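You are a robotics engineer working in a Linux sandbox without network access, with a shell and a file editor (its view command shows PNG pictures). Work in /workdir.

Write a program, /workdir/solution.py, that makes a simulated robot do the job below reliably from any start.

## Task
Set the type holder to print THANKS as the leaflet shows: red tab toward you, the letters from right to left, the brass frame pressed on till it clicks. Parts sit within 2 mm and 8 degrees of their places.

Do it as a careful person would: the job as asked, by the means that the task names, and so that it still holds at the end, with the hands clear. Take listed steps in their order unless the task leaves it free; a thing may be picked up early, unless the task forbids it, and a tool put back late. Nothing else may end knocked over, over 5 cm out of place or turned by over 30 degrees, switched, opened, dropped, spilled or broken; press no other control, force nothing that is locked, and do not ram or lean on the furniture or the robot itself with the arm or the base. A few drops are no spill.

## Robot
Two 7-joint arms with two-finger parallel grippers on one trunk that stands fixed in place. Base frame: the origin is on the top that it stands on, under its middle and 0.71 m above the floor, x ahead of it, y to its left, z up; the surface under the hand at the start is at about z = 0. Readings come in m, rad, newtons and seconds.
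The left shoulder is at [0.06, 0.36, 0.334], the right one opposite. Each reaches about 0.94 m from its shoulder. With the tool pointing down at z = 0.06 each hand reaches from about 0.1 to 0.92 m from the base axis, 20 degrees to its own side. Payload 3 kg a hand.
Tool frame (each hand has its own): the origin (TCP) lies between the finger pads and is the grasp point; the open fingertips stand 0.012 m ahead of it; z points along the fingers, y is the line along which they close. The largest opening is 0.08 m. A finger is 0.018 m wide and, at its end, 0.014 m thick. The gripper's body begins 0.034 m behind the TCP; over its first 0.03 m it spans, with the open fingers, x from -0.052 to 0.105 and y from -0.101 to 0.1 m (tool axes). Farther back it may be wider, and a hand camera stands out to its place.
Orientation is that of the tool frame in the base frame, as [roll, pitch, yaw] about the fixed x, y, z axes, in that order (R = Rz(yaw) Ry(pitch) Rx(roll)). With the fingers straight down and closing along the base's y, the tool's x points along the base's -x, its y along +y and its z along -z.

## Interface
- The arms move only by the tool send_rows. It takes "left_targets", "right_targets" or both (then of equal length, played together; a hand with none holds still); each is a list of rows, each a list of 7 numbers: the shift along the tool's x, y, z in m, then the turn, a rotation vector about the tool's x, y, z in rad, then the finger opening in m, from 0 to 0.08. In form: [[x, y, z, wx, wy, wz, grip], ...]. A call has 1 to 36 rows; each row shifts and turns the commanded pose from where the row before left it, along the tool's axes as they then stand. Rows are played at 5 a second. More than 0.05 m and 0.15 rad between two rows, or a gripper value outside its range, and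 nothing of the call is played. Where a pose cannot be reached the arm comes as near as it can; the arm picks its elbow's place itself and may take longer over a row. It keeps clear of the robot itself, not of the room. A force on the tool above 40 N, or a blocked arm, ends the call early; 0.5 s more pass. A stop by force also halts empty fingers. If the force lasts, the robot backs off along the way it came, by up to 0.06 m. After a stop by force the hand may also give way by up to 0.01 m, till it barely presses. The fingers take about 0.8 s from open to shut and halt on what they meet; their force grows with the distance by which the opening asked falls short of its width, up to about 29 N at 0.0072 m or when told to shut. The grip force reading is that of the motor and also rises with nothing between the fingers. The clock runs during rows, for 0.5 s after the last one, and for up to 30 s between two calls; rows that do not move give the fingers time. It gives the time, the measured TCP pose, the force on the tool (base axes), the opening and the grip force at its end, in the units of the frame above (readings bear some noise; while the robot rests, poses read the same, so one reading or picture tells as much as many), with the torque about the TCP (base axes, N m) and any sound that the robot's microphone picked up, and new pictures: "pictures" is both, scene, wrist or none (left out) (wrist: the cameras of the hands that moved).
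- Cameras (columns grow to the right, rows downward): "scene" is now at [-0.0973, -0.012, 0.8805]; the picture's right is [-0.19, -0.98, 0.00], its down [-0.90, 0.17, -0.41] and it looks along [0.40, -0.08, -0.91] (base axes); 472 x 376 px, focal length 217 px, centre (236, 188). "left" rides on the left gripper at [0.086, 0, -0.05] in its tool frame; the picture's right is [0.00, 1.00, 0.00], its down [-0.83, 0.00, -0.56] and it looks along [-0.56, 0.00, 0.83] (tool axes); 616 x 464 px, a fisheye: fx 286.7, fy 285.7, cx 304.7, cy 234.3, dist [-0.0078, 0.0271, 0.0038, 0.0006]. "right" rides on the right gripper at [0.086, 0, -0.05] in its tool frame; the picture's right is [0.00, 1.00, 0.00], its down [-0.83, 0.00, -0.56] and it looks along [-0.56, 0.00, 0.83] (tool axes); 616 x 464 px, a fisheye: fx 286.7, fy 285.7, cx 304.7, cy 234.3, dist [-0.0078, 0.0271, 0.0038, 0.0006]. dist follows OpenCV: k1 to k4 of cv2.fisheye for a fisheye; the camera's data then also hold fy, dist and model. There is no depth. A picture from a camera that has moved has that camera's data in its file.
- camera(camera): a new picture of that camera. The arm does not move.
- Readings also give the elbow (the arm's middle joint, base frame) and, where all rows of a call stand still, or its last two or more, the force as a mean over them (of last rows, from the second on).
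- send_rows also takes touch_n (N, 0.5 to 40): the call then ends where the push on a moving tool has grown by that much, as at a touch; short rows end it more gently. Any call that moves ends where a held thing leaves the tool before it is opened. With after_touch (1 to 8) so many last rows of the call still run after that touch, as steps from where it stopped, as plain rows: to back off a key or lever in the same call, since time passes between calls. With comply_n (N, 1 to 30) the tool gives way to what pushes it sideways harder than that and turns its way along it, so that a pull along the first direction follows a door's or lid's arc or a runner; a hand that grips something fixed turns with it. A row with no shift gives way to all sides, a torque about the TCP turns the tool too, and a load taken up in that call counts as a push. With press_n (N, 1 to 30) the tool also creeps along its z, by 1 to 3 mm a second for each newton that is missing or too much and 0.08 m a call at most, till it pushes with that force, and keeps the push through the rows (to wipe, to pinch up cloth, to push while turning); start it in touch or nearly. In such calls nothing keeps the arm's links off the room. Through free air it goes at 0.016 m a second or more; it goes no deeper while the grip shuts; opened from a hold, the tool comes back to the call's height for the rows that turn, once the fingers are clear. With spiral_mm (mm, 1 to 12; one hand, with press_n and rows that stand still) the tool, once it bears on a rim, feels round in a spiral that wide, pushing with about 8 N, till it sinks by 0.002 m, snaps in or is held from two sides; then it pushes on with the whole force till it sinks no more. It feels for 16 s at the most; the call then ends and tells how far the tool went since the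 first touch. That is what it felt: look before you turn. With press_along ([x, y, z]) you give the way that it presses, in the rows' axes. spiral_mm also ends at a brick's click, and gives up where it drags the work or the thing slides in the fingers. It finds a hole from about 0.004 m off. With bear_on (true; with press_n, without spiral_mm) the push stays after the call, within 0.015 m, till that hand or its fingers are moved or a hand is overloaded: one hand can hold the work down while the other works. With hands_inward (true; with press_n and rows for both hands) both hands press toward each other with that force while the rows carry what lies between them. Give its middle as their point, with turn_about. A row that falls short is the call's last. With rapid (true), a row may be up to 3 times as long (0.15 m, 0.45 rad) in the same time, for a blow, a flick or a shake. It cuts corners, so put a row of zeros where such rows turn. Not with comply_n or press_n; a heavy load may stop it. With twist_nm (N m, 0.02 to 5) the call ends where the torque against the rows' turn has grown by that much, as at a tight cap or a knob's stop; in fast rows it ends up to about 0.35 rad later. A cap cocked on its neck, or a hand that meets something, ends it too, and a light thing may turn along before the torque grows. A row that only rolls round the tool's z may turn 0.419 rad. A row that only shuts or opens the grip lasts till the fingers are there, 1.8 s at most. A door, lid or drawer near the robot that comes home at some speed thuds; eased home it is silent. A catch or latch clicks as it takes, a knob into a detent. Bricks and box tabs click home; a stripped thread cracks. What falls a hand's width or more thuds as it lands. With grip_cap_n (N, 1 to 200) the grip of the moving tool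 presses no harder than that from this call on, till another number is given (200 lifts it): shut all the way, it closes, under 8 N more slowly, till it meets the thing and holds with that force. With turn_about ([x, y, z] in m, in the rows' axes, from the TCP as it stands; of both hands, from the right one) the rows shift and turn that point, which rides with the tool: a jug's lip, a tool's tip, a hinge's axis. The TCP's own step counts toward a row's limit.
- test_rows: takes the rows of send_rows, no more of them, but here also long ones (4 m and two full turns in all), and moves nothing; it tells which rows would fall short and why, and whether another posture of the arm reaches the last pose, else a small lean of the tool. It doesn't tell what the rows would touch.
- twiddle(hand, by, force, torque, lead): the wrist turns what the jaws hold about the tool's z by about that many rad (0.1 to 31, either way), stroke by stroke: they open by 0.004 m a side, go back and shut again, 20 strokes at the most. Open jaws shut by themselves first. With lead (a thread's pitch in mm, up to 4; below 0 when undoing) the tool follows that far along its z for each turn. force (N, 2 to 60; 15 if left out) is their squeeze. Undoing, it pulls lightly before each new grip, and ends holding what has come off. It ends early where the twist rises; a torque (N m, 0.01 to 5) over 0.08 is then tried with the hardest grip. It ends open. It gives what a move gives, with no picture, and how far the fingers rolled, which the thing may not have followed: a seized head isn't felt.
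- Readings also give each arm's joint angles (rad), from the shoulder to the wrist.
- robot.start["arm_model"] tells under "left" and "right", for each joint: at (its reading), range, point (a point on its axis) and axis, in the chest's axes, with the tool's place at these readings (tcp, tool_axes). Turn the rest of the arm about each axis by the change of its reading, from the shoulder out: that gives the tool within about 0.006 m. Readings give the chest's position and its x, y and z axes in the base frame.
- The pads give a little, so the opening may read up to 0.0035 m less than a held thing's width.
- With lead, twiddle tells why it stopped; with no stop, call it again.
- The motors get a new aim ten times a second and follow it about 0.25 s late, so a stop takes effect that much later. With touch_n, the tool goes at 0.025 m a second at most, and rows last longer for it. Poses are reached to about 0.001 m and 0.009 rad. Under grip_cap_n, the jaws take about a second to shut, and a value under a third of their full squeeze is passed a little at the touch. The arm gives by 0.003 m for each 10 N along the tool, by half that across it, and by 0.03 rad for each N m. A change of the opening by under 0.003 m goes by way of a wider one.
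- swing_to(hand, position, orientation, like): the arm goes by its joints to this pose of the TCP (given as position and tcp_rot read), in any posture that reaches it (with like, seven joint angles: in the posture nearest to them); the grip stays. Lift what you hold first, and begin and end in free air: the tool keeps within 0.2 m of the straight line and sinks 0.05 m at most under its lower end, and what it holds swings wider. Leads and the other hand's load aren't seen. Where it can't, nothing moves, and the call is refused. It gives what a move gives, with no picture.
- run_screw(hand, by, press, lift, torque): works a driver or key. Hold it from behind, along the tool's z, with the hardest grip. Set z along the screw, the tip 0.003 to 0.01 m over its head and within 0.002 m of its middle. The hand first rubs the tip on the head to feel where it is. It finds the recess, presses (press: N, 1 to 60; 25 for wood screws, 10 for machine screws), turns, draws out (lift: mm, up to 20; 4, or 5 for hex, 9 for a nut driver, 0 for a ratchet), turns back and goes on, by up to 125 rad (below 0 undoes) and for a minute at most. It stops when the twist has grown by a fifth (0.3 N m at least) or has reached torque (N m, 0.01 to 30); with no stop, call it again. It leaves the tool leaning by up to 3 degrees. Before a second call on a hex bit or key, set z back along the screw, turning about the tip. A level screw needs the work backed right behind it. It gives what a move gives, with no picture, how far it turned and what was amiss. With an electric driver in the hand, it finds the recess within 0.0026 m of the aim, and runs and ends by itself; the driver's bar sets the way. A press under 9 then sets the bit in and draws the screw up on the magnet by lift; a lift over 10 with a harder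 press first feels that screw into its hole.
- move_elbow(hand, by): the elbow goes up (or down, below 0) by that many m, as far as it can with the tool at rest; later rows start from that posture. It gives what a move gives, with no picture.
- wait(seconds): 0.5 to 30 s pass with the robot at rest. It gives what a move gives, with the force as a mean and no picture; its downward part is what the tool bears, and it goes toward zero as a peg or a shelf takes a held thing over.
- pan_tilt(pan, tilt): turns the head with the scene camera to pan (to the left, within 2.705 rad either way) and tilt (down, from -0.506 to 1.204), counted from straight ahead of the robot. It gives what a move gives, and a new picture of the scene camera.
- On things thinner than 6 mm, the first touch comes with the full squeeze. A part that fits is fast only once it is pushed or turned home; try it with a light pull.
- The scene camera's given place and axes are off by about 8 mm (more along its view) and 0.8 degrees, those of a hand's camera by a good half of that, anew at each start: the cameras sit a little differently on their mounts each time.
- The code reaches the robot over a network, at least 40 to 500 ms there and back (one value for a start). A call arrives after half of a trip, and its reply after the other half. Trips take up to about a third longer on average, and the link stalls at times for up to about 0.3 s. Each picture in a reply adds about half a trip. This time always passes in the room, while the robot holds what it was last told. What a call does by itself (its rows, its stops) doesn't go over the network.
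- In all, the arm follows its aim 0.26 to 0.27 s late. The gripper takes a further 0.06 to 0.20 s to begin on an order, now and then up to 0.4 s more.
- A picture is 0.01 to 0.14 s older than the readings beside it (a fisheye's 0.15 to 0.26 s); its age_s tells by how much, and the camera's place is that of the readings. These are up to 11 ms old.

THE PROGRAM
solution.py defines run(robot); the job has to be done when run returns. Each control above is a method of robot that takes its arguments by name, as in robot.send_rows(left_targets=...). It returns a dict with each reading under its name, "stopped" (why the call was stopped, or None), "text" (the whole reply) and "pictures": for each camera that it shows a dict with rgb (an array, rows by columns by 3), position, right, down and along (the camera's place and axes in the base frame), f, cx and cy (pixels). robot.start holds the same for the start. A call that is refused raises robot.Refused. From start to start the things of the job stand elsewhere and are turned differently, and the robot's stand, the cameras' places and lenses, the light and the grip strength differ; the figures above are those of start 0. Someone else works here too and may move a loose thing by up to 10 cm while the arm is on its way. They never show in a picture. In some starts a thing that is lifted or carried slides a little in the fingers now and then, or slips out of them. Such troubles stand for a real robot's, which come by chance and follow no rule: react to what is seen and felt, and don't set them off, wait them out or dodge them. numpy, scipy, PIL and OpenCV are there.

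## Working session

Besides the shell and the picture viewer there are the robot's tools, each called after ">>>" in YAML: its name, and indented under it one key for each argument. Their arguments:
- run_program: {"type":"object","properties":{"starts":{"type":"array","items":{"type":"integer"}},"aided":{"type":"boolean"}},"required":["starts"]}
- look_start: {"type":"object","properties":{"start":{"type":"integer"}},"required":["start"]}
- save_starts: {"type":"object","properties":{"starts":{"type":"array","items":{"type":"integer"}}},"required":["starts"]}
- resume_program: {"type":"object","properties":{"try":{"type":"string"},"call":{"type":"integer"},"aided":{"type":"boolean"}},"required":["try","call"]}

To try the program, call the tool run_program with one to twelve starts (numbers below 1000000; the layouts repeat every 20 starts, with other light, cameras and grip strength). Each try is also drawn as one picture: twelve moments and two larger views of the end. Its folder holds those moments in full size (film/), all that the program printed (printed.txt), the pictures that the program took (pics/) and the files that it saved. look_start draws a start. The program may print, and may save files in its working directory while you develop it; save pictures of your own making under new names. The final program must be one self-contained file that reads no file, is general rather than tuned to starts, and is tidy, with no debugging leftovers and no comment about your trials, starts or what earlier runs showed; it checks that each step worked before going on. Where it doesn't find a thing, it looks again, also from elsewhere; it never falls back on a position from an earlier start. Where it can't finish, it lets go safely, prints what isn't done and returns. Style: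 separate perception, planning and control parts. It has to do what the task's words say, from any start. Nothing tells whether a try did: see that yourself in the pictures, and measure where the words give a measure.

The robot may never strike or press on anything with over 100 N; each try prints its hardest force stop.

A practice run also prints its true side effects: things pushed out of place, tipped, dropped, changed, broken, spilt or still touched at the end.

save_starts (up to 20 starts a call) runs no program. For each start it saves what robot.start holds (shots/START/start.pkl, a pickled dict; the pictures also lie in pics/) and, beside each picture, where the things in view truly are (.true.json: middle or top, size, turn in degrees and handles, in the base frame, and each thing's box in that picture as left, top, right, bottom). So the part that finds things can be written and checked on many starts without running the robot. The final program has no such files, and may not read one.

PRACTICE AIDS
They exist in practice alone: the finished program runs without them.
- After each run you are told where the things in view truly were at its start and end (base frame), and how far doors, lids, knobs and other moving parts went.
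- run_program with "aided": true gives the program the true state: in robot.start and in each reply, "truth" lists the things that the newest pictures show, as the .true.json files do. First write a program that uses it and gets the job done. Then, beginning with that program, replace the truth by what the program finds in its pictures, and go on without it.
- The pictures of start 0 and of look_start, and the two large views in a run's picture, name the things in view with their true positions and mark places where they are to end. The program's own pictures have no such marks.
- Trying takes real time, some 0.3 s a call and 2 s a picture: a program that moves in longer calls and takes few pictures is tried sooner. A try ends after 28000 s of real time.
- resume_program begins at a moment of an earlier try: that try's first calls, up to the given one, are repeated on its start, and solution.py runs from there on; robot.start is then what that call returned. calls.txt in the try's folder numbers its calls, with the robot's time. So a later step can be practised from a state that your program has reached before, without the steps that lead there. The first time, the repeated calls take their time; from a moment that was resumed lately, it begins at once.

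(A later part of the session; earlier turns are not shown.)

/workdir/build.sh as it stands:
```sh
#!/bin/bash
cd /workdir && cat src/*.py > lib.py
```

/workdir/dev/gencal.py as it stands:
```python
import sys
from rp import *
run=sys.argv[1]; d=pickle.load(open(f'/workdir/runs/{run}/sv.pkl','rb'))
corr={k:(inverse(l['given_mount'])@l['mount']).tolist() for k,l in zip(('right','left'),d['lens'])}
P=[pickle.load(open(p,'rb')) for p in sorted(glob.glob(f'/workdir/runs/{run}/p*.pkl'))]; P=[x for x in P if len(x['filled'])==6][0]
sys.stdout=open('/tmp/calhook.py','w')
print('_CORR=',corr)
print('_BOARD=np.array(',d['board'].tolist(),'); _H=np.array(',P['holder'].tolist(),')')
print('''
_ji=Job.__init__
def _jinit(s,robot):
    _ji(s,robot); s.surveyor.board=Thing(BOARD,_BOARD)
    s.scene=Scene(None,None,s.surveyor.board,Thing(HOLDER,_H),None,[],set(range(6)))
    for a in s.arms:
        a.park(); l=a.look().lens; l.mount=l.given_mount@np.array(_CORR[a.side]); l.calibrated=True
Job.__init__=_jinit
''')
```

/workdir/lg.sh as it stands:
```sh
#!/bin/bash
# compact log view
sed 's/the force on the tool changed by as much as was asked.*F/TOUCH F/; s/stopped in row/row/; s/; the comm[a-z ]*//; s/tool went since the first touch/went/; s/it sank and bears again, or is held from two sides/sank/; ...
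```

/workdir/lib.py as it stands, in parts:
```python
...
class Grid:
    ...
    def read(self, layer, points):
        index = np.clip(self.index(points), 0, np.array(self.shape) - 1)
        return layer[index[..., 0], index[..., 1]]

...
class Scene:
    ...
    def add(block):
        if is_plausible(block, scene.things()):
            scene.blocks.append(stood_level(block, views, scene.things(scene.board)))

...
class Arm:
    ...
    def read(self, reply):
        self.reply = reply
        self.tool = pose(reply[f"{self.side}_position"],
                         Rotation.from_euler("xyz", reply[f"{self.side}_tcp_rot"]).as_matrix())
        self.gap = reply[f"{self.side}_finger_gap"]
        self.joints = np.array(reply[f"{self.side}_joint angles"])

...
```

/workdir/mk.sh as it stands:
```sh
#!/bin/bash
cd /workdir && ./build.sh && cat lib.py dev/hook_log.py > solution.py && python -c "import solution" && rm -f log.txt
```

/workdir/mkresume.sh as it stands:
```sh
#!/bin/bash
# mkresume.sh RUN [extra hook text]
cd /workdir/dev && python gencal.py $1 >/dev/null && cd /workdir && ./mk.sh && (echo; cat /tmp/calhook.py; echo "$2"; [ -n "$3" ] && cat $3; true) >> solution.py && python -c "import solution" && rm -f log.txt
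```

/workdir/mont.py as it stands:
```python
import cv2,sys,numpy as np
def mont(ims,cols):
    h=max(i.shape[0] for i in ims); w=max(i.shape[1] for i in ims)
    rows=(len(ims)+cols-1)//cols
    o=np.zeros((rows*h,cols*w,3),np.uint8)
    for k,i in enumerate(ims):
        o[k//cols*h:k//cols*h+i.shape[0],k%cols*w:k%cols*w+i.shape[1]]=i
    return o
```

>>> resume_program:
  try: "050_start4"
  call: 289
  aided: true

```text
start 4: the program ran to its end; ended at 631 s after 72 calls; force stops 0; side effects: none; picture: runs/055_start4/film.png
truly, at the start (base frame, m): type holder middle [0.248, -0.045, 0.023], turned -91.0 degrees; letter t block middle [0.471, -0.096, 0.014], turned 110.0 degrees; letter h block middle [0.476, 0.039, 0.014], turned -168.0 degrees; letter a block middle [0.459, 0.002, 0.01], turned -87.0 degrees; letter n block middle [0.356, -0.156, 0.026], turned -41.0 degrees; letter k block middle [0.231, 0.084, 0.026], turned -11.0 degrees; letter s block middle [0.347, 0.145, 0.018], turned 128.0 degrees; brass frame middle [0.158, -0.042, 0.02], turned -105.0 degrees; stamp leaflet middle [0.617, 0.126, 0.133], turned -95.0 degrees; flask lid middle [0.717, -0.188, 0.147], turned -90.0 degrees; vacuum flask middle [0.717, -0.188, 0.073], turned -90.0 degrees; phone stand middle [0.402, -0.273, 0.037], turned -114.0 degrees; letter l block middle [0.396, -0.077, 0.026], turned -91.0 degrees; remote control middle [0.679, -0.242, 0.007], turned -99.0 degrees; frosted glass bowl middle [0.693, -0.37, 0.021], turned -90.0 degrees; olive gel pen cap middle [0.4, 0.114, 0.004], turned 81.0 degrees
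truly, at the end (base frame, m): type holder middle [0.248, -0.045, 0.023], turned -91.0 degrees; letter t block middle [0.251, -0.104, 0.036], turned -91.0 degrees; letter h block middle [0.252, -0.08, 0.036], turned -91.0 degrees; letter a block middle [0.252, -0.057, 0.036], turned -91.0 degrees; letter n block middle [0.253, -0.034, 0.036], turned -91.0 degrees; letter k block middle [0.253, -0.011, 0.036], turned -91.0 degrees; letter s block middle [0.253, 0.013, 0.036], turned 89.0 degrees; brass frame middle [0.253, -0.045, 0.03], turned -91.0 degrees; pen holder middle [0.427, 0.526, 0.051], turned -83.0 degrees; wooden pen tray middle [0.235, -0.6, 0.012], turned 0.0 degrees; grey rollerball pen middle [0.284, 0.515, 0.005], turned -92.0 degrees; aqua click pen middle [0.35, 0.456, 0.005], turned -104.0 degrees; wiping cloth middle [0.475, -0.62, 0.001], its own corners [[0.376, -0.512, 0.001], [0.365, -0.705, 0.003], [0.561, -0.719, 0.004], [0.573, -0.525, 0.003]], 100% lying open; thick black marker middle [0.282, 0.453, 0.008], turned -97.0 degrees; black brush pen middle [0.323, 0.434, 0.005], turned -98.0 degrees
Done: the holder is set for THANKS and the frame is on.
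```

```bash
cd /workdir && ./lg.sh 055_start4 170 | grep -E "SCENE|PLAN|TROUBLE|DROPPED|pressed|END|heard|grip gap"; export OMP_NUM_THREADS=1 && ./mkresume.sh 050_start3 "MOST_SURVEYS=3" && echo ok
```

```text
[28 563s] SCENE filled {0,1,2,3,4,5} holder [252.7,-46.2,34.0] -91.1 frame [199.7,-43.9,30.3] t8 E@334,-17,24t0 L@396,-77,24t0
[32 579s] PLAN frame None tilt8 left c2.7 w16/24 y-92p-0>y-90p0 lean0 rest0 at [168.8,0] later 0.6
[40 588s]   grip gap 16.0 of 16.1/24 F 23.4 [0.5,0.2,0.8] at [179.6,-43.7,32.3] hold [0,20.0,4.0] truth brass fr [1.0,-1.4,0.5] tilt 8
[41 589s]   grip gap 16.0 of 16.1/24 F 22.9 [0.2,1.0,-1.0] at [179.7,-42.8,76.0] hold [0,20.0,4.0] truth brass fr [1.1,-0.4,0.2] tilt 8
[42 590s]   grip gap 16.0 of 16.1/24 F 22.6 [-1.2,0.3,-1.7] at [149.4,1.2,77.6] hold [0,20.0,4.0] truth brass fr [1.4,-1.2,-0.1] tilt 0
[51 600s] PLAN frame None tilt0 left c0.6 w54/66 y-90p0>y-91p0 SEAT
[58 608s]   grip gap 53.9 of 54.0/66 F 21.7 [0.9,0.6,0.2] at [167.7,-1.3,28.3] hold [0,0,2.0] truth brass fr [-0.3,-0.8,-0.5] tilt 0
[59 609s]   grip gap 53.9 of 54.0/66 F 21.4 [-0.1,-0.5,-2.2] at [166.4,0.1,72.4] hold [0,0,2.0] truth brass fr [0.4,-1.4,-0.4] tilt 0
[61 611s]   grip gap 53.9 of 54.0/66 F 22.1 [-0.6,0.1,-1.7] at [179.0,-41.2,79.8] hold [0,0,2.0] truth brass fr [0,-0.7,0] tilt 0
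[67 620s]   >> the left went: [0.0001,-0.0002,-0.0009] | heard: snap | row 4 (left hand): sankF [[0.4,0.5,-0.9]]
[67 620s]   pressed 14 {'spiral_mm': 3} [0,-0.2,-0.3] True
[72 631s] END real 120 s
ok
```

>>> resume_program:
  try: "050_start3"
  call: 466
  aided: true

```text
start 3: the program ran to its end; ended at 1202 s after 69 calls; force stops 0; side effects: none; picture: runs/056_start3/film.png
truly, at the start (base frame, m): type holder middle [0.254, -0.125, 0.023], turned -94.0 degrees; letter t block middle [0.354, -0.192, 0.014], turned -112.0 degrees; letter h block middle [0.405, -0.197, 0.01], turned 65.0 degrees; letter a block middle [0.155, -0.09, 0.026], turned 24.0 degrees; letter n block middle [0.375, 0.131, 0.014], turned -64.0 degrees; letter k block middle [0.378, -0.145, 0.026], turned 177.0 degrees; letter s block middle [0.363, 0.086, 0.026], turned 90.0 degrees; brass frame middle [0.183, 0.026, 0.02], turned 1.0 degrees; stamp leaflet middle [0.571, 0.069, 0.133], turned -89.0 degrees; flask lid middle [0.717, -0.188, 0.147], turned -90.0 degrees; vacuum flask middle [0.717, -0.188, 0.073], turned -90.0 degrees; phone stand middle [0.402, -0.273, 0.037], turned -114.0 degrees; remote control middle [0.679, -0.242, 0.007], turned -99.0 degrees; frosted glass bowl middle [0.693, -0.37, 0.021], turned -90.0 degrees; olive gel pen cap middle [0.401, 0.112, 0.004], turned 87.0 degrees; letter l block middle [0.393, -0.07, 0.026], turned -90.0 degrees
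truly, at the end (base frame, m): type holder middle [0.255, -0.093, 0.023], turned -90.0 degrees; letter t block middle [0.26, -0.151, 0.036], turned -90.0 degrees; letter h block middle [0.26, -0.128, 0.036], turned 89.0 degrees; letter a block middle [0.26, -0.105, 0.036], turned -90.0 degrees; letter n block middle [0.261, -0.081, 0.036], turned -90.0 degrees; letter k block middle [0.261, -0.057, 0.036], turned -90.0 degrees; letter s block middle [0.26, -0.035, 0.036], turned 90.0 degrees; brass frame middle [0.26, -0.093, 0.03], turned -90.0 degrees; pen holder middle [0.427, 0.525, 0.051], turned -84.0 degrees; grey rollerball pen middle [0.284, 0.515, 0.005], turned -92.0 degrees; wooden pen tray middle [0.235, -0.6, 0.012], turned 0.0 degrees; aqua click pen middle [0.35, 0.456, 0.005], turned -104.0 degrees; wiping cloth middle [0.475, -0.62, 0.001], its own corners [[0.376, -0.512, 0.001], [0.365, -0.705, 0.003], [0.561, -0.719, 0.004], [0.573, -0.525, 0.003]], 100% lying open; thick black marker middle [0.282, 0.453, 0.008], turned -97.0 degrees; black brush pen middle [0.323, 0.434, 0.005], turned -98.0 degrees
Done: the holder is set for THANKS and the frame is on.
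```

```bash
cd /workdir && ./lg.sh 056_start3 170 | grep -E "SCENE|PLAN|TROUBLE|DROPPED|pressed|END|heard|grip gap"
```

```text
[28 1111s] SCENE filled {0,1,2,3,4,5} holder [260.4,-92.8,34.0] -90.3 frame [199.0,-96.0,26.6] t0 E@330,-10,24t0 L@393,-70,24t0
[32 1129s] PLAN frame None tilt0 left c0.6 w16/24 y-90p0>y-0p0 lean0 rest0 at [299.2,65.0] later 0.5
[39 1140s]   grip gap 16.2 of 16.1/24 F 27.2 [-0.3,-0.4,1.5] at [179.5,-95.8,29.4] hold [0,20.0,2.0] truth brass fr [1.5,0.3,-0.4] tilt 0
[40 1141s]   grip gap 16.2 of 16.1/24 F 26.9 [0.8,0.6,-2.2] at [178.9,-96.0,75.2] hold [0,20.0,2.0] truth brass fr [0.9,0.1,0.4] tilt 0
[41 1146s]   grip gap 16.2 of 16.1/24 F 27.1 [-0.5,0.1,-3.2] at [299.6,46.9,73.2] hold [0,20.0,2.0] truth brass fr [0.5,0.9,0.5] tilt 0
[50 1162s] PLAN frame None tilt0 left c0.5 w54/66 y-180p0>y-90p0 SEAT
[55 1171s]   grip gap 53.9 of 54.0/66 F 26.9 [-0.4,-0.7,0.5] at [299.7,64.8,28.9] hold [0,0,2.0] truth brass fr [0.3,-0.2,-0.5] tilt 0
[56 1172s]   grip gap 53.9 of 54.0/66 F 27.2 [-0.7,-0.8,-2.3] at [299.0,65.1,73.8] hold [0,0,2.0] truth brass fr [-0.4,0.1,0.4] tilt 0
[58 1178s]   grip gap 53.9 of 54.0/66 F 26.9 [0.3,-0.4,-1.8] at [335.4,-92.7,83.5] hold [0,0,2.0] truth brass fr [0.4,-0.1,0.1] tilt 1
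[64 1189s]   >> the left went: [0.0001,0,-0.0006] | heard: snap | row 4 (left hand): sankF [[-0.8,1.1,0.6]]
[64 1189s]   pressed 14 {'spiral_mm': 3} [-0.1,0,0.8] True
[69 1202s] END real 178 s
```

```bash
cd /workdir && ./build.sh && cp lib.py solution.py && python - <<'E'
import ast,re,collections
s=open('/workdir/solution.py').read(); t=ast.parse(s)
names=set()
for n in ast.walk(t):
    if isinstance(n,(ast.FunctionDef,ast.ClassDef)): names.add(n.name)
    if isinstance(n,ast.Name) and isinstance(n.ctx,ast.Store): names.add(n.id)
    if isinstance(n,ast.Attribute) and isinstance(n.ctx,ast.Store): names.add(n.attr)
    if isinstance(n,(ast.Import,ast.ImportFrom)):
        for a in n.names: names.add(a.asname or a.name)
    if isinstance(n,ast.arg): names.add(n.arg)
c=collections.Counter(re.findall(r'[A-Za-z_]\w*',s))
print('unused:',[n for n in names if c[n]<2])
print('long:',[i for i,l in enumerate(s.split('\n'),1) if len(l)>110])
print(re.findall(r'.*(?:open\(|pickle|truth|print\().*',s))
E
sed -n 1,40p solution.py; python -c "import solution"; cp -r src src_bak_056
```

```text
unused: ['__post_init__', '__add__', '__getitem__']
long: []
['                print(f"Done: the holder is set for {WORD} and the frame is on.")', '                print(f"Looking again: {trouble}")', '        print(f"Not done: letters not set: {\' \'.join(missing) or \'none\'}; the frame is not on.")']
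"""Set the type holder to print THANKS and press the brass frame on.

Parts of the program, in order: geometry, models of the things, perception,
planning, control, and the job itself. Poses are 4 x 4 matrices; lengths are in
metres and angles in radians.
"""
import contextlib
import functools
import itertools
from dataclasses import dataclass, field, replace

import cv2
import numpy as np
from numpy.lib.stride_tricks import sliding_window_view
from scipy import ndimage
from scipy.linalg import block_diag
from scipy.spatial import ConvexHull, cKDTree
from scipy.spatial.transform import Rotation

# =============================================================================
# Geometry
# =============================================================================
MM = 0.001
DEG = np.pi / 180
UP = np.array([0.0, 0.0, 1.0])
FINGERS_DOWN = np.diag([-1.0, 1.0, -1.0, 1.0])
inverse = np.linalg.inv


def pose(position=(0, 0, 0), axes=None):
    result = np.eye(4)
    result[:3, 3] = position
    if axes is not None:
        result[:3, :3] = axes
    return result


def shift(x=0.0, y=0.0, z=0.0):
    return pose((x, y, z))
```

>>> run_program:
  starts: [120,121,122,123,124,125,126,127,128,129]
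  aided: false

```text
start 120: the program ran to its end; ended at 509 s after 275 calls; force stops 0; side effects: none; picture: runs/057_start120/film.png
truly, at the start (base frame, m): type holder middle [0.23, -0.052, 0.023], turned -86.0 degrees; letter t block middle [0.467, 0.093, 0.014], turned 44.0 degrees; letter h block middle [0.222, -0.178, 0.026], turned -130.0 degrees; letter a block middle [0.457, -0.025, 0.014], turned -88.0 degrees; letter n block middle [0.468, -0.08, 0.014], turned -73.0 degrees; letter k block middle [0.298, 0.109, 0.01], turned 99.0 degrees; letter s block middle [0.46, -0.132, 0.014], turned 100.0 degrees; brass frame middle [0.159, -0.057, 0.02], turned -86.0 degrees; stamp leaflet middle [0.637, 0.089, 0.133], turned -90.0 degrees; phone stand middle [0.402, -0.273, 0.037], turned -114.0 degrees; olive gel pen cap middle [0.4, 0.114, 0.004], turned 81.0 degrees; flask lid middle [0.717, -0.188, 0.147], turned -90.0 degrees; wiping cloth middle [0.475, -0.62, 0.001], its own corners [[0.376, -0.512, 0.001], [0.365, -0.705, 0.003], [0.561, -0.719, 0.004], [0.573, -0.525, 0.003]], 100% lying open; letter l block middle [0.38, -0.072, 0.026], turned -86.0 degrees; frosted glass bowl middle [0.693, -0.37, 0.021], turned -90.0 degrees; letter e block middle [0.313, -0.017, 0.026], turned -86.0 degrees
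truly, at the end (base frame, m): type holder middle [0.23, -0.051, 0.023], turned -86.0 degrees; letter t block middle [0.239, -0.109, 0.036], turned -86.0 degrees; letter h block middle [0.237, -0.086, 0.036], turned -86.0 degrees; letter a block middle [0.236, -0.063, 0.036], turned -87.0 degrees; letter n block middle [0.234, -0.04, 0.036], turned -87.0 degrees; letter k block middle [0.233, -0.016, 0.036], turned -86.0 degrees; letter s block middle [0.231, 0.007, 0.036], turned 93.0 degrees; brass frame middle [0.235, -0.051, 0.03], turned -86.0 degrees; pen holder middle [0.427, 0.526, 0.051], turned -83.0 degrees; wooden pen tray middle [0.235, -0.6, 0.012], turned 0.0 degrees; grey rollerball pen middle [0.284, 0.515, 0.005], turned -92.0 degrees; olive gel pen middle [0.283, 0.479, 0.004], turned -94.0 degrees; aqua click pen middle [0.35, 0.456, 0.005], turned -104.0 degrees; wiping cloth middle [0.475, -0.62, 0.001], its own corners [[0.376, -0.512, 0.001], [0.365, -0.705, 0.003], [0.561, -0.719, 0.004], [0.573, -0.525, 0.003]], 100% lying open; thick black marker middle [0.282, 0.453, 0.008], turned -97.0 degrees; black brush pen middle [0.323, 0.434, 0.005], turned -98.0 degrees
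truly, parts that move: pen button slides from 0 (shut) to 5 (open) mm: -0 at the start, -0 to -0 on the way, -0 at the end
Looking again: the block is not where it was
Done: the holder is set for THANKS and the frame is on.

start 121: the program ran to its end; ended at 661 s after 340 calls; force stops 0; side effects: none; picture: runs/057_start121/film.png
truly, at the start (base frame, m): type holder middle [0.234, -0.063, 0.023], turned -93.0 degrees; letter t block middle [0.299, 0.109, 0.012], turned -175.0 degrees; letter h block middle [0.457, 0.058, 0.014], turned 175.0 degrees; letter a block middle [0.459, -0.175, 0.014], turned 29.0 degrees; letter n block middle [0.461, 0.097, 0.01], turned 74.0 degrees; letter k block middle [0.186, 0.097, 0.012], turned -160.0 degrees; letter s block middle [0.319, -0.004, 0.026], turned -91.0 degrees; brass frame middle [0.162, -0.06, 0.02], turned -93.0 degrees; phone stand middle [0.402, -0.273, 0.037], turned -114.0 degrees; flask lid middle [0.717, -0.188, 0.147], turned -90.0 degrees; letter l block middle [0.38, -0.1, 0.026], turned -93.0 degrees; stamp leaflet middle [0.618, 0.13, 0.133], turned -97.0 degrees; vacuum flask middle [0.717, -0.188, 0.073], turned -90.0 degrees; remote control middle [0.679, -0.242, 0.007], turned -99.0 degrees; frosted glass bowl middle [0.693, -0.37, 0.021], turned -90.0 degrees; letter e block middle [0.32, -0.037, 0.026], turned -93.0 degrees
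truly, at the end (base frame, m): type holder middle [0.233, -0.062, 0.023], turned -92.0 degrees; letter t block middle [0.236, -0.121, 0.036], turned -92.0 degrees; letter h block middle [0.237, -0.098, 0.036], turned -92.0 degrees; letter a block middle [0.237, -0.074, 0.036], turned -92.0 degrees; letter n block middle [0.238, -0.05, 0.036], turned 88.0 degrees; letter k block middle [0.239, -0.028, 0.036], turned -92.0 degrees; letter s block middle [0.24, -0.004, 0.036], turned -92.0 degrees; brass frame middle [0.238, -0.062, 0.03], turned -92.0 degrees; pen holder middle [0.427, 0.525, 0.051], turned -84.0 degrees; wooden pen tray middle [0.235, -0.6, 0.012], turned 0.0 degrees; grey rollerball pen middle [0.284, 0.515, 0.005], turned -92.0 degrees; aqua click pen middle [0.35, 0.456, 0.005], turned -104.0 degrees; wiping cloth middle [0.475, -0.62, 0.001], its own corners [[0.376, -0.512, 0.001], [0.365, -0.705, 0.003], [0.561, -0.719, 0.004], [0.573, -0.525, 0.003]], 100% lying open; thick black marker middle [0.282, 0.453, 0.008], turned -97.0 degrees; black brush pen middle [0.323, 0.434, 0.005], turned -98.0 degrees
truly, parts that move: pen button slides from 0 (shut) to 5 (open) mm: -0 at the start, -0 to -0 on the way, -0 at the end
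Done: the holder is set for THANKS and the frame is on.

start 122: the program ran to its end; ended at 860 s after 395 calls; force stops 0; side effects: none; picture: runs/057_start122/film.png
truly, at the start (base frame, m): type holder middle [0.245, 0.06, 0.023], turned -90.0 degrees; letter t block middle [0.457, -0.094, 0.014], turned 60.0 degrees; letter h block middle [0.474, 0.045, 0.014], turned 102.0 degrees; letter a block middle [0.469, 0.182, 0.014], turned 51.0 degrees; letter n block middle [0.311, -0.1, 0.012], turned -161.0 degrees; letter k block middle [0.216, -0.053, 0.026], turned 97.0 degrees; letter s block middle [0.325, 0.021, 0.026], turned 133.0 degrees; brass frame middle [0.173, 0.06, 0.02], turned -90.0 degrees; stamp leaflet middle [0.624, 0.191, 0.133], turned -94.0 degrees; flask lid middle [0.717, -0.088, 0.147], turned -90.0 degrees; phone stand middle [0.402, -0.173, 0.037], turned -114.0 degrees; olive gel pen cap middle [0.4, 0.214, 0.004], turned 81.0 degrees; plain twin-tip pen cap middle [0.322, 0.312, 0.004], turned -142.0 degrees; frosted gel pen cap middle [0.319, 0.237, 0.004], turned -102.0 degrees; peach gel pen cap middle [0.307, 0.294, 0.005], turned -170.0 degrees; long black twin marker cap middle [0.312, 0.331, 0.004], turned -90.0 degrees
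truly, at the end (base frame, m): type holder middle [0.245, 0.058, 0.023], turned -90.0 degrees; letter t block middle [0.25, -0.001, 0.036], turned -90.0 degrees; letter h block middle [0.251, 0.023, 0.036], turned 90.0 degrees; letter a block middle [0.25, 0.046, 0.036], turned -90.0 degrees; letter n block middle [0.25, 0.069, 0.036], turned -90.0 degrees; letter k block middle [0.25, 0.093, 0.036], turned -90.0 degrees; letter s block middle [0.25, 0.117, 0.036], turned 90.0 degrees; brass frame middle [0.25, 0.058, 0.03], turned -90.0 degrees; pen holder middle [0.427, 0.626, 0.051], turned -83.0 degrees; aqua click pen middle [0.35, 0.556, 0.005], turned -104.0 degrees; thick black marker middle [0.282, 0.553, 0.008], turned -97.0 degrees; grey rollerball pen middle [0.284, 0.615, 0.005], turned -92.0 degrees; black brush pen middle [0.323, 0.534, 0.005], turned -98.0 degrees; peach gel pen middle [0.296, 0.515, 0.005], turned -99.0 degrees; black sign pen middle [0.307, 0.489, 0.005], turned -99.0 degrees; wooden pen tray middle [0.235, -0.5, 0.012], turned 0.0 degrees
truly, parts that move: pen button slides from 0 (shut) to 5 (open) mm: -0 at the start, -0 to -0 on the way, -0 at the end
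Looking again: the block is not where it was
Looking again: the H is not to be seen
Done: the holder is set for THANKS and the frame is on.

start 123: the program ran to its end; ended at 473 s after 289 calls; force stops 0; side effects: none; picture: runs/057_start123/film.png
truly, at the start (base frame, m): type holder middle [0.254, -0.125, 0.023], turned -94.0 degrees; letter t block middle [0.354, -0.192, 0.014], turned -112.0 degrees; letter h block middle [0.405, -0.197, 0.01], turned 65.0 degrees; letter a block middle [0.155, -0.09, 0.026], turned 24.0 degrees; letter n block middle [0.375, 0.131, 0.014], turned -64.0 degrees; letter k block middle [0.378, -0.145, 0.026], turned 177.0 degrees; letter s block middle [0.363, 0.086, 0.026], turned 90.0 degrees; brass frame middle [0.183, 0.026, 0.02], turned 1.0 degrees; stamp leaflet middle [0.571, 0.069, 0.133], turned -89.0 degrees; flask lid middle [0.717, -0.188, 0.147], turned -90.0 degrees; phone stand middle [0.402, -0.273, 0.037], turned -114.0 degrees; vacuum flask middle [0.717, -0.188, 0.073], turned -90.0 degrees; remote control middle [0.679, -0.242, 0.007], turned -99.0 degrees; frosted glass bowl middle [0.693, -0.37, 0.021], turned -90.0 degrees; letter l block middle [0.393, -0.07, 0.026], turned -90.0 degrees; olive gel pen cap middle [0.401, 0.112, 0.004], turned 87.0 degrees
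truly, at the end (base frame, m): type holder middle [0.254, -0.094, 0.023], turned -90.0 degrees; letter t block middle [0.259, -0.152, 0.036], turned -90.0 degrees; letter h block middle [0.259, -0.129, 0.036], turned 90.0 degrees; letter a block middle [0.259, -0.105, 0.036], turned -90.0 degrees; letter n block middle [0.259, -0.082, 0.036], turned -90.0 degrees; letter k block middle [0.259, -0.059, 0.036], turned -90.0 degrees; letter s block middle [0.258, -0.035, 0.036], turned 90.0 degrees; brass frame middle [0.259, -0.094, 0.03], turned 90.0 degrees; pen holder middle [0.427, 0.526, 0.051], turned -83.0 degrees; wooden pen tray middle [0.235, -0.6, 0.012], turned 0.0 degrees; grey rollerball pen middle [0.284, 0.515, 0.005], turned -92.0 degrees; aqua click pen middle [0.35, 0.456, 0.005], turned -104.0 degrees; thick black marker middle [0.282, 0.453, 0.008], turned -97.0 degrees; wiping cloth middle [0.475, -0.62, 0.001], its own corners [[0.376, -0.512, 0.001], [0.365, -0.705, 0.003], [0.561, -0.719, 0.004], [0.573, -0.525, 0.003]], 100% lying open; black brush pen middle [0.323, 0.434, 0.005], turned -98.0 degrees
Done: the holder is set for THANKS and the frame is on.

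start 124: the program ran to its end; ended at 474 s after 266 calls; force stops 0; side effects: none; picture: runs/057_start124/film.png
truly, at the start (base frame, m): type holder middle [0.248, -0.045, 0.023], turned -91.0 degrees; letter t block middle [0.471, -0.096, 0.014], turned 110.0 degrees; letter h block middle [0.476, 0.039, 0.014], turned -168.0 degrees; letter a block middle [0.459, 0.002, 0.01], turned -87.0 degrees; letter n block middle [0.356, -0.156, 0.026], turned -41.0 degrees; letter k block middle [0.231, 0.084, 0.026], turned -11.0 degrees; letter s block middle [0.347, 0.145, 0.018], turned 128.0 degrees; brass frame middle [0.158, -0.042, 0.02], turned -105.0 degrees; flask lid middle [0.717, -0.188, 0.147], turned -90.0 degrees; vacuum flask middle [0.717, -0.188, 0.073], turned -90.0 degrees; remote control middle [0.679, -0.242, 0.007], turned -99.0 degrees; stamp leaflet middle [0.617, 0.126, 0.133], turned -95.0 degrees; frosted glass bowl middle [0.693, -0.37, 0.021], turned -90.0 degrees; phone stand middle [0.402, -0.273, 0.037], turned -114.0 degrees; olive gel pen cap middle [0.4, 0.114, 0.004], turned 81.0 degrees; long grey twin marker cap middle [0.313, 0.277, 0.012], turned -88.0 degrees
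truly, at the end (base frame, m): type holder middle [0.249, -0.045, 0.023], turned -91.0 degrees; letter t block middle [0.253, -0.104, 0.036], turned -91.0 degrees; letter h block middle [0.254, -0.081, 0.036], turned -91.0 degrees; letter a block middle [0.254, -0.057, 0.036], turned -90.0 degrees; letter n block middle [0.254, -0.034, 0.036], turned -91.0 degrees; letter k block middle [0.255, -0.01, 0.036], turned -91.0 degrees; letter s block middle [0.255, 0.013, 0.036], turned 89.0 degrees; brass frame middle [0.254, -0.045, 0.03], turned -91.0 degrees; pen holder middle [0.427, 0.526, 0.051], turned -83.0 degrees; grey rollerball pen middle [0.284, 0.515, 0.005], turned -92.0 degrees; wooden pen tray middle [0.235, -0.6, 0.012], turned 0.0 degrees; aqua click pen middle [0.35, 0.456, 0.005], turned -104.0 degrees; thick black marker middle [0.282, 0.453, 0.008], turned -97.0 degrees; wiping cloth middle [0.475, -0.62, 0.001], its own corners [[0.376, -0.512, 0.001], [0.365, -0.705, 0.003], [0.561, -0.719, 0.004], [0.573, -0.525, 0.003]], 100% lying open; black brush pen middle [0.323, 0.434, 0.005], turned -98.0 degrees
truly, parts that move: pen button slides from 0 (shut) to 5 (open) mm: -0 at the start, -0 to -0 on the way, -0 at the end
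Done: the holder is set for THANKS and the frame is on.

start 125: the program ran to its end; ended at 867 s after 404 calls; force stops 0; side effects: none; picture: runs/057_start125/film.png
truly, at the start (base frame, m): type holder middle [0.306, 0.18, 0.023], turned -97.0 degrees; letter t block middle [0.287, 0.048, 0.026], turned -34.0 degrees; letter h block middle [0.426, -0.014, 0.026], turned -61.0 degrees; letter a block middle [0.505, 0.019, 0.01], turned 89.0 degrees; letter n block middle [0.501, 0.145, 0.014], turned 64.0 degrees; letter k block middle [0.515, -0.028, 0.012], turned -106.0 degrees; letter s block middle [0.398, 0.264, 0.014], turned 14.0 degrees; brass frame middle [0.223, 0.11, 0.02], turned -90.0 degrees; long grey twin marker cap middle [0.363, 0.427, 0.012], turned -88.0 degrees; pen holder middle [0.477, 0.676, 0.051], turned -83.0 degrees; charcoal pencil guard middle [0.369, 0.443, 0.004], turned -88.0 degrees; long red twin marker cap middle [0.362, 0.434, 0.005], turned -88.0 degrees; black sign pen middle [0.357, 0.539, 0.005], turned -99.0 degrees; blue gel pen cap middle [0.35, 0.416, 0.009], turned -89.0 degrees; white gel pen cap middle [0.34, 0.456, 0.004], turned -90.0 degrees; sketching pencil guard middle [0.373, 0.409, 0.004], turned -90.0 degrees
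truly, at the end (base frame, m): type holder middle [0.304, 0.157, 0.023], turned -91.0 degrees; letter t block middle [0.309, 0.098, 0.036], turned -91.0 degrees; letter h block middle [0.308, 0.122, 0.036], turned -91.0 degrees; letter a block middle [0.309, 0.145, 0.036], turned -91.0 degrees; letter n block middle [0.31, 0.169, 0.036], turned 89.0 degrees; letter k block middle [0.31, 0.192, 0.036], turned -91.0 degrees; letter s block middle [0.31, 0.215, 0.036], turned 90.0 degrees; brass frame middle [0.309, 0.157, 0.03], turned -91.0 degrees; pen holder middle [0.477, 0.676, 0.051], turned -83.0 degrees; thick black marker middle [0.332, 0.603, 0.008], turned -97.0 degrees; black double marker middle [0.367, 0.572, 0.005], turned -99.0 degrees; black brush pen middle [0.373, 0.584, 0.005], turned -98.0 degrees; long double marker cap middle [0.302, 0.583, 0.006], turned 81.0 degrees; peach gel pen middle [0.346, 0.565, 0.005], turned -99.0 degrees; grey twin-tip pen middle [0.337, 0.556, 0.004], turned -100.0 degrees; aqua click pen middle [0.4, 0.606, 0.005], turned -104.0 degrees
Looking again: the left hand did not get there (stopped in row 23 (left hand): the held thing left the tool)
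Done: the holder is set for THANKS and the frame is on.

start 126: the program ran to its end; ended at 525 s after 267 calls; force stops 0; side effects: none; picture: runs/057_start126/film.png
truly, at the start (base frame, m): type holder middle [0.245, 0.01, 0.023], turned -90.0 degrees; letter t block middle [0.472, 0.069, 0.014], turned 112.0 degrees; letter h block middle [0.184, -0.109, 0.026], turned -68.0 degrees; letter a block middle [0.325, 0.154, 0.014], turned -98.0 degrees; letter n block middle [0.357, 0.079, 0.026], turned -179.0 degrees; letter k block middle [0.311, -0.019, 0.026], turned 32.0 degrees; letter s block middle [0.324, -0.149, 0.012], turned 165.0 degrees; brass frame middle [0.173, 0.01, 0.02], turned -90.0 degrees; stamp leaflet middle [0.609, 0.136, 0.133], turned -88.0 degrees; olive gel pen cap middle [0.4, 0.164, 0.004], turned 81.0 degrees; phone stand middle [0.402, -0.223, 0.037], turned -114.0 degrees; flask lid middle [0.717, -0.138, 0.147], turned -90.0 degrees; frosted gel pen cap middle [0.319, 0.187, 0.004], turned -102.0 degrees; plain twin-tip pen cap middle [0.322, 0.262, 0.004], turned -142.0 degrees; peach gel pen cap middle [0.307, 0.244, 0.005], turned -170.0 degrees; long black twin marker cap middle [0.312, 0.281, 0.004], turned -90.0 degrees
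truly, at the end (base frame, m): type holder middle [0.244, 0.01, 0.023], turned -91.0 degrees; letter t block middle [0.248, -0.048, 0.036], turned -90.0 degrees; letter h block middle [0.248, -0.024, 0.036], turned -91.0 degrees; letter a block middle [0.249, -0.002, 0.036], turned -91.0 degrees; letter n block middle [0.249, 0.022, 0.036], turned 89.0 degrees; letter k block middle [0.249, 0.045, 0.036], turned -91.0 degrees; letter s block middle [0.249, 0.069, 0.036], turned -91.0 degrees; brass frame middle [0.249, 0.01, 0.03], turned -91.0 degrees; pen holder middle [0.427, 0.575, 0.051], turned -84.0 degrees; grey rollerball pen middle [0.284, 0.565, 0.005], turned -92.0 degrees; aqua click pen middle [0.35, 0.506, 0.005], turned -104.0 degrees; thick black marker middle [0.282, 0.503, 0.008], turned -97.0 degrees; wooden pen tray middle [0.235, -0.55, 0.012], turned 0.0 degrees; black brush pen middle [0.323, 0.484, 0.005], turned -98.0 degrees; black double marker middle [0.317, 0.472, 0.005], turned -99.0 degrees; peach gel pen middle [0.296, 0.465, 0.005], turned -99.0 degrees
truly, parts that move: pen button slides from 0 (shut) to 5 (open) mm: -0 at the start, -0 to -0 on the way, -0 at the end
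Done: the holder is set for THANKS and the frame is on.

start 127: the program ran to its end; ended at 745 s after 382 calls; force stops 0; side effects: none; picture: runs/057_start127/film.png
truly, at the start (base frame, m): type holder middle [0.245, 0.06, 0.023], turned -90.0 degrees; letter t block middle [0.294, 0.186, 0.026], turned 71.0 degrees; letter h block middle [0.444, -0.088, 0.014], turned 158.0 degrees; letter a block middle [0.222, -0.1, 0.012], turned 163.0 degrees; letter n block middle [0.407, 0.09, 0.026], turned 21.0 degrees; letter k block middle [0.455, 0.047, 0.01], turned -86.0 degrees; letter s block middle [0.472, -0.013, 0.014], turned -9.0 degrees; brass frame middle [0.173, 0.06, 0.02], turned -90.0 degrees; stamp leaflet middle [0.637, 0.229, 0.133], turned -88.0 degrees; flask lid middle [0.717, -0.088, 0.147], turned -90.0 degrees; olive gel pen cap middle [0.4, 0.214, 0.004], turned 81.0 degrees; vacuum flask middle [0.717, -0.088, 0.073], turned -90.0 degrees; frosted gel pen cap middle [0.319, 0.237, 0.004], turned -102.0 degrees; plain twin-tip pen cap middle [0.322, 0.312, 0.004], turned -142.0 degrees; frosted glass bowl middle [0.693, -0.27, 0.021], turned -90.0 degrees; peach gel pen cap middle [0.307, 0.294, 0.005], turned -170.0 degrees
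truly, at the end (base frame, m): type holder middle [0.244, 0.06, 0.023], turned -90.0 degrees; letter t block middle [0.249, 0.001, 0.036], turned -89.0 degrees; letter h block middle [0.249, 0.025, 0.036], turned 90.0 degrees; letter a block middle [0.249, 0.048, 0.036], turned -90.0 degrees; letter n block middle [0.249, 0.071, 0.036], turned -90.0 degrees; letter k block middle [0.249, 0.095, 0.036], turned -90.0 degrees; letter s block middle [0.248, 0.118, 0.036], turned -90.0 degrees; brass frame middle [0.249, 0.06, 0.03], turned -90.0 degrees; pen holder middle [0.427, 0.626, 0.051], turned -83.0 degrees; aqua click pen middle [0.35, 0.556, 0.005], turned -104.0 degrees; grey rollerball pen middle [0.284, 0.615, 0.005], turned -92.0 degrees; thick black marker middle [0.282, 0.553, 0.008], turned -97.0 degrees; black brush pen middle [0.323, 0.534, 0.005], turned -98.0 degrees; olive gel pen middle [0.283, 0.579, 0.004], turned -94.0 degrees; black double marker middle [0.317, 0.522, 0.005], turned -99.0 degrees; peach gel pen middle [0.296, 0.515, 0.005], turned -99.0 degrees
truly, parts that move: pen button slides from 0 (shut) to 5 (open) mm: -0 at the start, -0 to -0 on the way, -0 at the end
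Looking again: the block is not where it was
Looking again: the right hand did not get there (stopped in row 9 (right hand): the held thing left the tool)
Done: the holder is set for THANKS and the frame is on.

start 128: the program ran to its end; ended at 604 s after 316 calls; force stops 0; side effects: none; picture: runs/057_start128/film.png
truly, at the start (base frame, m): type holder middle [0.291, 0.006, 0.023], turned -91.0 degrees; letter t block middle [0.362, 0.155, 0.01], turned -168.0 degrees; letter h block middle [0.522, 0.091, 0.014], turned 96.0 degrees; letter a block middle [0.509, 0.022, 0.014], turned 56.0 degrees; letter n block middle [0.329, -0.112, 0.026], turned 73.0 degrees; letter k block middle [0.516, -0.048, 0.014], turned 129.0 degrees; letter s block middle [0.465, 0.083, 0.026], turned 18.0 degrees; brass frame middle [0.219, 0.007, 0.02], turned -91.0 degrees; phone stand middle [0.452, -0.223, 0.037], turned -114.0 degrees; letter l block middle [0.438, -0.027, 0.026], turned -91.0 degrees; flask lid middle [0.767, -0.138, 0.147], turned -90.0 degrees; stamp leaflet middle [0.665, 0.181, 0.133], turned -93.0 degrees; olive gel pen cap middle [0.45, 0.164, 0.004], turned 81.0 degrees; frosted gel pen cap middle [0.369, 0.187, 0.004], turned -101.0 degrees; plain twin-tip pen cap middle [0.372, 0.262, 0.004], turned -142.0 degrees; peach gel pen cap middle [0.357, 0.244, 0.005], turned -170.0 degrees
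truly, at the end (base frame, m): type holder middle [0.291, 0.005, 0.023], turned -91.0 degrees; letter t block middle [0.295, -0.053, 0.036], turned -91.0 degrees; letter h block middle [0.295, -0.03, 0.036], turned 89.0 degrees; letter a block middle [0.296, -0.007, 0.036], turned -90.0 degrees; letter n block middle [0.296, 0.016, 0.036], turned 89.0 degrees; letter k block middle [0.296, 0.04, 0.036], turned -91.0 degrees; letter s block middle [0.297, 0.063, 0.036], turned -91.0 degrees; brass frame middle [0.296, 0.005, 0.03], turned -91.0 degrees; pen holder middle [0.477, 0.575, 0.051], turned -84.0 degrees; grey rollerball pen middle [0.334, 0.565, 0.005], turned -92.0 degrees; wooden pen tray middle [0.285, -0.55, 0.012], turned 0.0 degrees; thick black marker middle [0.332, 0.503, 0.008], turned -97.0 degrees; aqua click pen middle [0.4, 0.506, 0.005], turned -104.0 degrees; black brush pen middle [0.373, 0.484, 0.005], turned -98.0 degrees; peach gel pen middle [0.346, 0.465, 0.005], turned -99.0 degrees; grey twin-tip pen middle [0.337, 0.456, 0.004], turned -100.0 degrees
truly, parts that move: pen button slides from 0 (shut) to 5 (open) mm: -0 at the start, -0 to -0 on the way, -0 at the end; right table drawer slides from 0 (shut) to 280 (open) mm: 0 at the start, 0 to 0 on the way, 0 at the end
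Done: the holder is set for THANKS and the frame is on.

start 129: the program ran to its end; ended at 787 s after 410 calls; force stops 0; side effects: none; picture: runs/057_start129/film.png
truly, at the start (base frame, m): type holder middle [0.307, -0.003, 0.023], turned -87.0 degrees; letter t block middle [0.503, 0.035, 0.014], turned -178.0 degrees; letter h block middle [0.325, -0.123, 0.026], turned 146.0 degrees; letter a block middle [0.296, 0.161, 0.012], turned -15.0 degrees; letter n block middle [0.474, 0.109, 0.026], turned -96.0 degrees; letter k block middle [0.395, 0.178, 0.016], turned 126.0 degrees; letter s block middle [0.431, -0.081, 0.026], turned 67.0 degrees; brass frame middle [0.22, 0.092, 0.02], turned 99.0 degrees; stamp leaflet middle [0.653, 0.221, 0.133], turned -96.0 degrees; flask lid middle [0.767, -0.138, 0.147], turned -90.0 degrees; phone stand middle [0.452, -0.223, 0.037], turned -114.0 degrees; frosted glass bowl middle [0.743, -0.32, 0.021], turned -90.0 degrees; vacuum flask middle [0.767, -0.138, 0.073], turned -90.0 degrees; olive gel pen cap middle [0.45, 0.164, 0.004], turned 81.0 degrees; remote control middle [0.729, -0.192, 0.007], turned -99.0 degrees; letter l block middle [0.456, -0.024, 0.026], turned -87.0 degrees
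truly, at the end (base frame, m): type holder middle [0.307, -0.002, 0.023], turned -87.0 degrees; letter t block middle [0.315, -0.061, 0.036], turned -87.0 degrees; letter h block middle [0.314, -0.037, 0.036], turned 93.0 degrees; letter a block middle [0.312, -0.014, 0.036], turned -87.0 degrees; letter n block middle [0.311, 0.009, 0.036], turned 93.0 degrees; letter k block middle [0.309, 0.033, 0.036], turned -87.0 degrees; letter s block middle [0.308, 0.056, 0.036], turned 93.0 degrees; brass frame middle [0.312, -0.002, 0.03], turned 93.0 degrees; pen holder middle [0.477, 0.575, 0.051], turned -84.0 degrees; wooden pen tray middle [0.285, -0.55, 0.012], turned 0.0 degrees; grey rollerball pen middle [0.334, 0.565, 0.005], turned -92.0 degrees; olive gel pen middle [0.333, 0.529, 0.004], turned -94.0 degrees; thick black marker middle [0.332, 0.503, 0.008], turned -97.0 degrees; aqua click pen middle [0.4, 0.506, 0.005], turned -104.0 degrees; black brush pen middle [0.373, 0.484, 0.005], turned -98.0 degrees; long double marker cap middle [0.302, 0.483, 0.006], turned 81.0 degrees
truly, parts that move: pen button slides from 0 (shut) to 5 (open) mm: -0 at the start, -0 to -0 on the way, -0 at the end; right table drawer slides from 0 (shut) to 280 (open) mm: 0 at the start, 0 to 0 on the way, 0 at the end
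Looking again: the right hand did not get there (stopped in row 10 (right hand): the held thing left the tool)
Looking again: the frame does not click on
Done: the holder is set for THANKS and the frame is on.
```

```bash
cd /workdir && cp solution.py final_057.py && ls runs/057_start129 | head; for s in 120 121 122 123 124 125 126 127 128 129; do echo "$s: $(grep -c -i 'snap\|click' runs/057_start$s/calls.txt) $(grep -i -o 'thud[a-z]*' runs/057_start$s/calls.txt | wc -l)"; done; tail -95 runs/057_start129/calls.txt | cut -c1-220
```

```text
calls.txt
film
film.png
pics
printed.txt
solution.py
120: 0 0
121: 0 0
122: 0 0
123: 0 0
124: 0 0
125: 0 0
126: 0 0
127: 0 0
128: 0 0
129: 0 0
316 612.6 s test_rows
317 612.8 s test_rows
318 614.0 s send_rows
319 615.2 s send_rows
320 616.2 s send_rows
321 618.2 s send_rows
322 619.2 s send_rows
323 620.7 s send_rows
324 622.1 s send_rows
325 623.7 s send_rows
326 624.9 s send_rows
327 627.4 s send_rows
328 628.4 s send_rows
329 629.4 s send_rows
330 630.4 s send_rows
331 631.4 s send_rows
332 634.7 s send_rows
333 636.3 s send_rows
334 637.5 s send_rows
335 638.7 s send_rows
336 641.2 s send_rows
337 642.2 s send_rows
338 643.2 s send_rows
339 644.2 s send_rows
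340 645.1 s send_rows
341 654.5 s send_rows
342 656.1 s send_rows
343 657.7 s send_rows
344 658.9 s send_rows
345 660.1 s send_rows
346 662.4 s send_rows
347 663.4 s send_rows
348 664.3 s send_rows
349 665.3 s send_rows
350 666.4 s send_rows
351 669.5 s send_rows
352 671.1 s send_rows
353 672.7 s send_rows
354 673.8 s send_rows
355 675.8 s send_rows
356 677.5 s send_rows
357 678.7 s send_rows
358 680.1 s send_rows
359 681.5 s send_rows
360 683.9 s send_rows
361 689.7 s send_rows
362 691.2 s swing_to
363 694.6 s send_rows
364 696.1 s send_rows
365 697.3 s send_rows
366 700.1 s send_rows
367 701.3 s send_rows
368 703.1 s send_rows
369 704.4 s send_rows
370 706.2 s send_rows
371 707.4 s send_rows
372 709.0 s send_rows
373 710.2 s send_rows
374 712.1 s send_rows
375 717.0 s send_rows
376 720.1 s send_rows
377 721.7 s send_rows
378 722.9 s send_rows
379 724.8 s send_rows
380 726.0 s send_rows
381 728.6 s send_rows
382 730.6 s send_rows
383 732.4 s send_rows
384 733.6 s send_rows
385 735.2 s send_rows
386 736.3 s send_rows
387 738.3 s send_rows
388 742.1 s send_rows
389 751.0 s test_rows
390 755.7 s send_rows
391 756.0 s test_rows
392 756.3 s test_rows
393 757.5 s send_rows
394 758.7 s send_rows
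395 760.7 s send_rows
396 762.1 s send_rows
397 763.5 s send_rows
398 764.9 s send_rows
399 766.1 s send_rows
400 768.6 s send_rows
401 769.6 s send_rows
402 770.5 s send_rows
403 771.6 s send_rows
404 772.6 s send_rows
405 775.5 s send_rows
406 776.9 s send_rows
407 778.3 s send_rows
408 779.5 s send_rows
409 782.0 s send_rows
410 787.0 s send_rows
```

View /workdir/runs/057_start129/film.png

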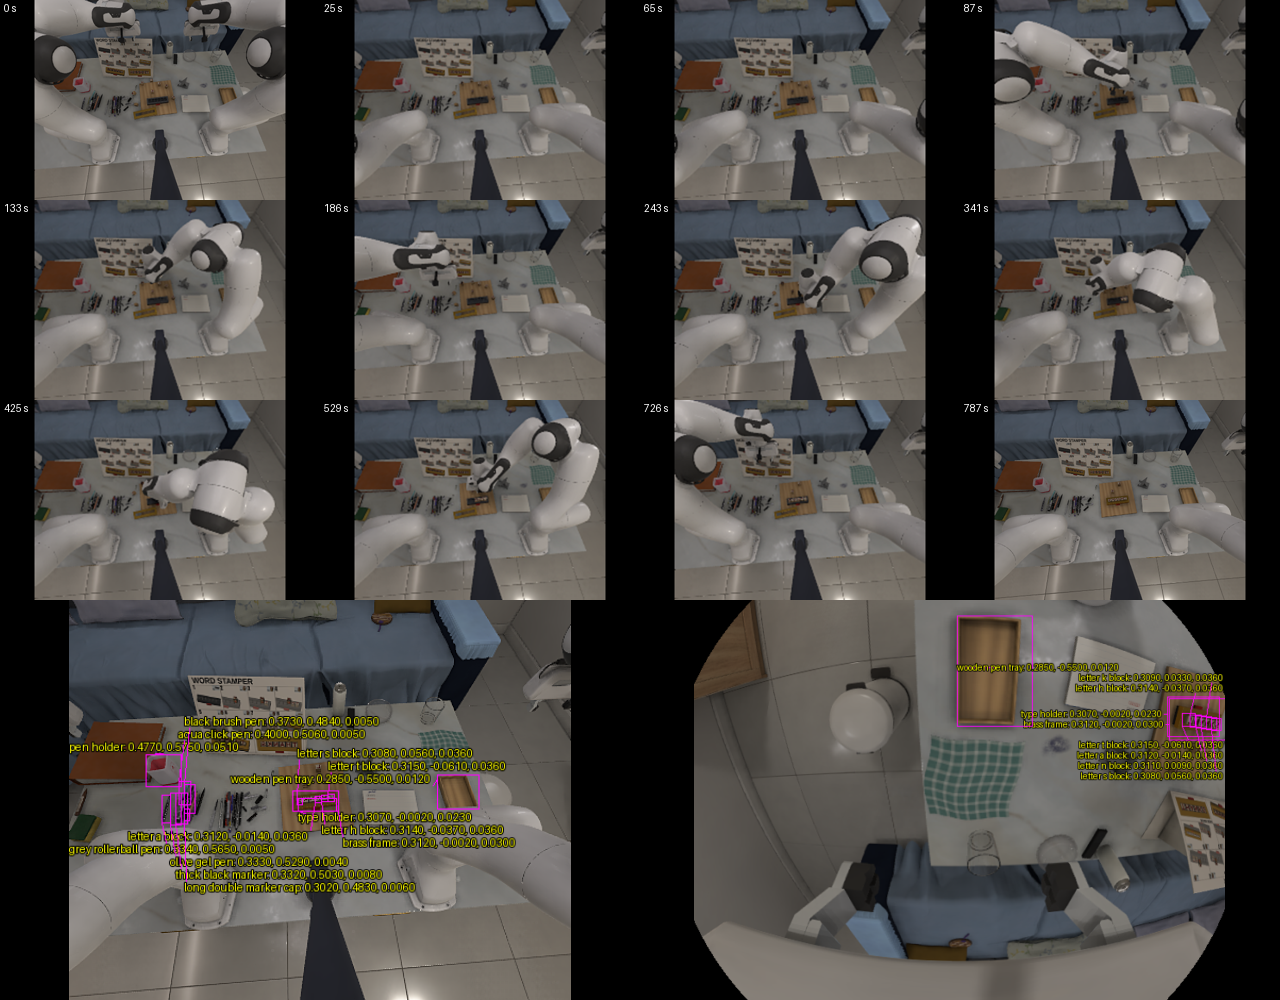

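```bash
cd /workdir && ls runs/057_start129/pics | grep png | tail -22; cat dev/pm.py; ls runs/057_start129/film
```

```text
325_right.png
334_right.png
339_right.png
349_right.png
357_right.png
362_right.png
371_right.png
380_right.png
391_right.png
412_right.png
414_right.png
416_right.png
418_right.png
420_right.png
425_left.png
427_left.png
430_left.png
432_left.png
434_left.png
441_left.png
448_left.png
457_left.png
import cv2,sys,glob,numpy as np
sys.path.insert(0,'/workdir')
from mont import mont
run=sys.argv[1]; ims=[]; k=float(sys.argv[3]) if len(sys.argv)>3 else .75
for n in eval(sys.argv[2]):
    f=glob.glob(f'/workdir/runs/{run}/pics/{n:03d}_*.png')[0]
    im=cv2.convertScaleAbs(cv2.imread(f),alpha=1.3); cv2.putText(im,f.split('/')[-1][:-4],(5,25),0,.8,(255,255,255),2); ims.append(cv2.resize(im,None,fx=k,fy=k,interpolation=cv2.INTER_AREA))
cv2.imwrite('/workdir/v/a.png',mont(ims,3))
00_0s.png
01_25s.png
02_65s.png
03_87s.png
04_133s.png
05_186s.png
06_243s.png
07_341s.png
08_425s.png
09_529s.png
10_726s.png
11_787s.png
```

```bash
cd /workdir && python dev/pm.py 057_start129 "[362,371,380,391,448,457]" 0.8
```

```text
(no output)
```

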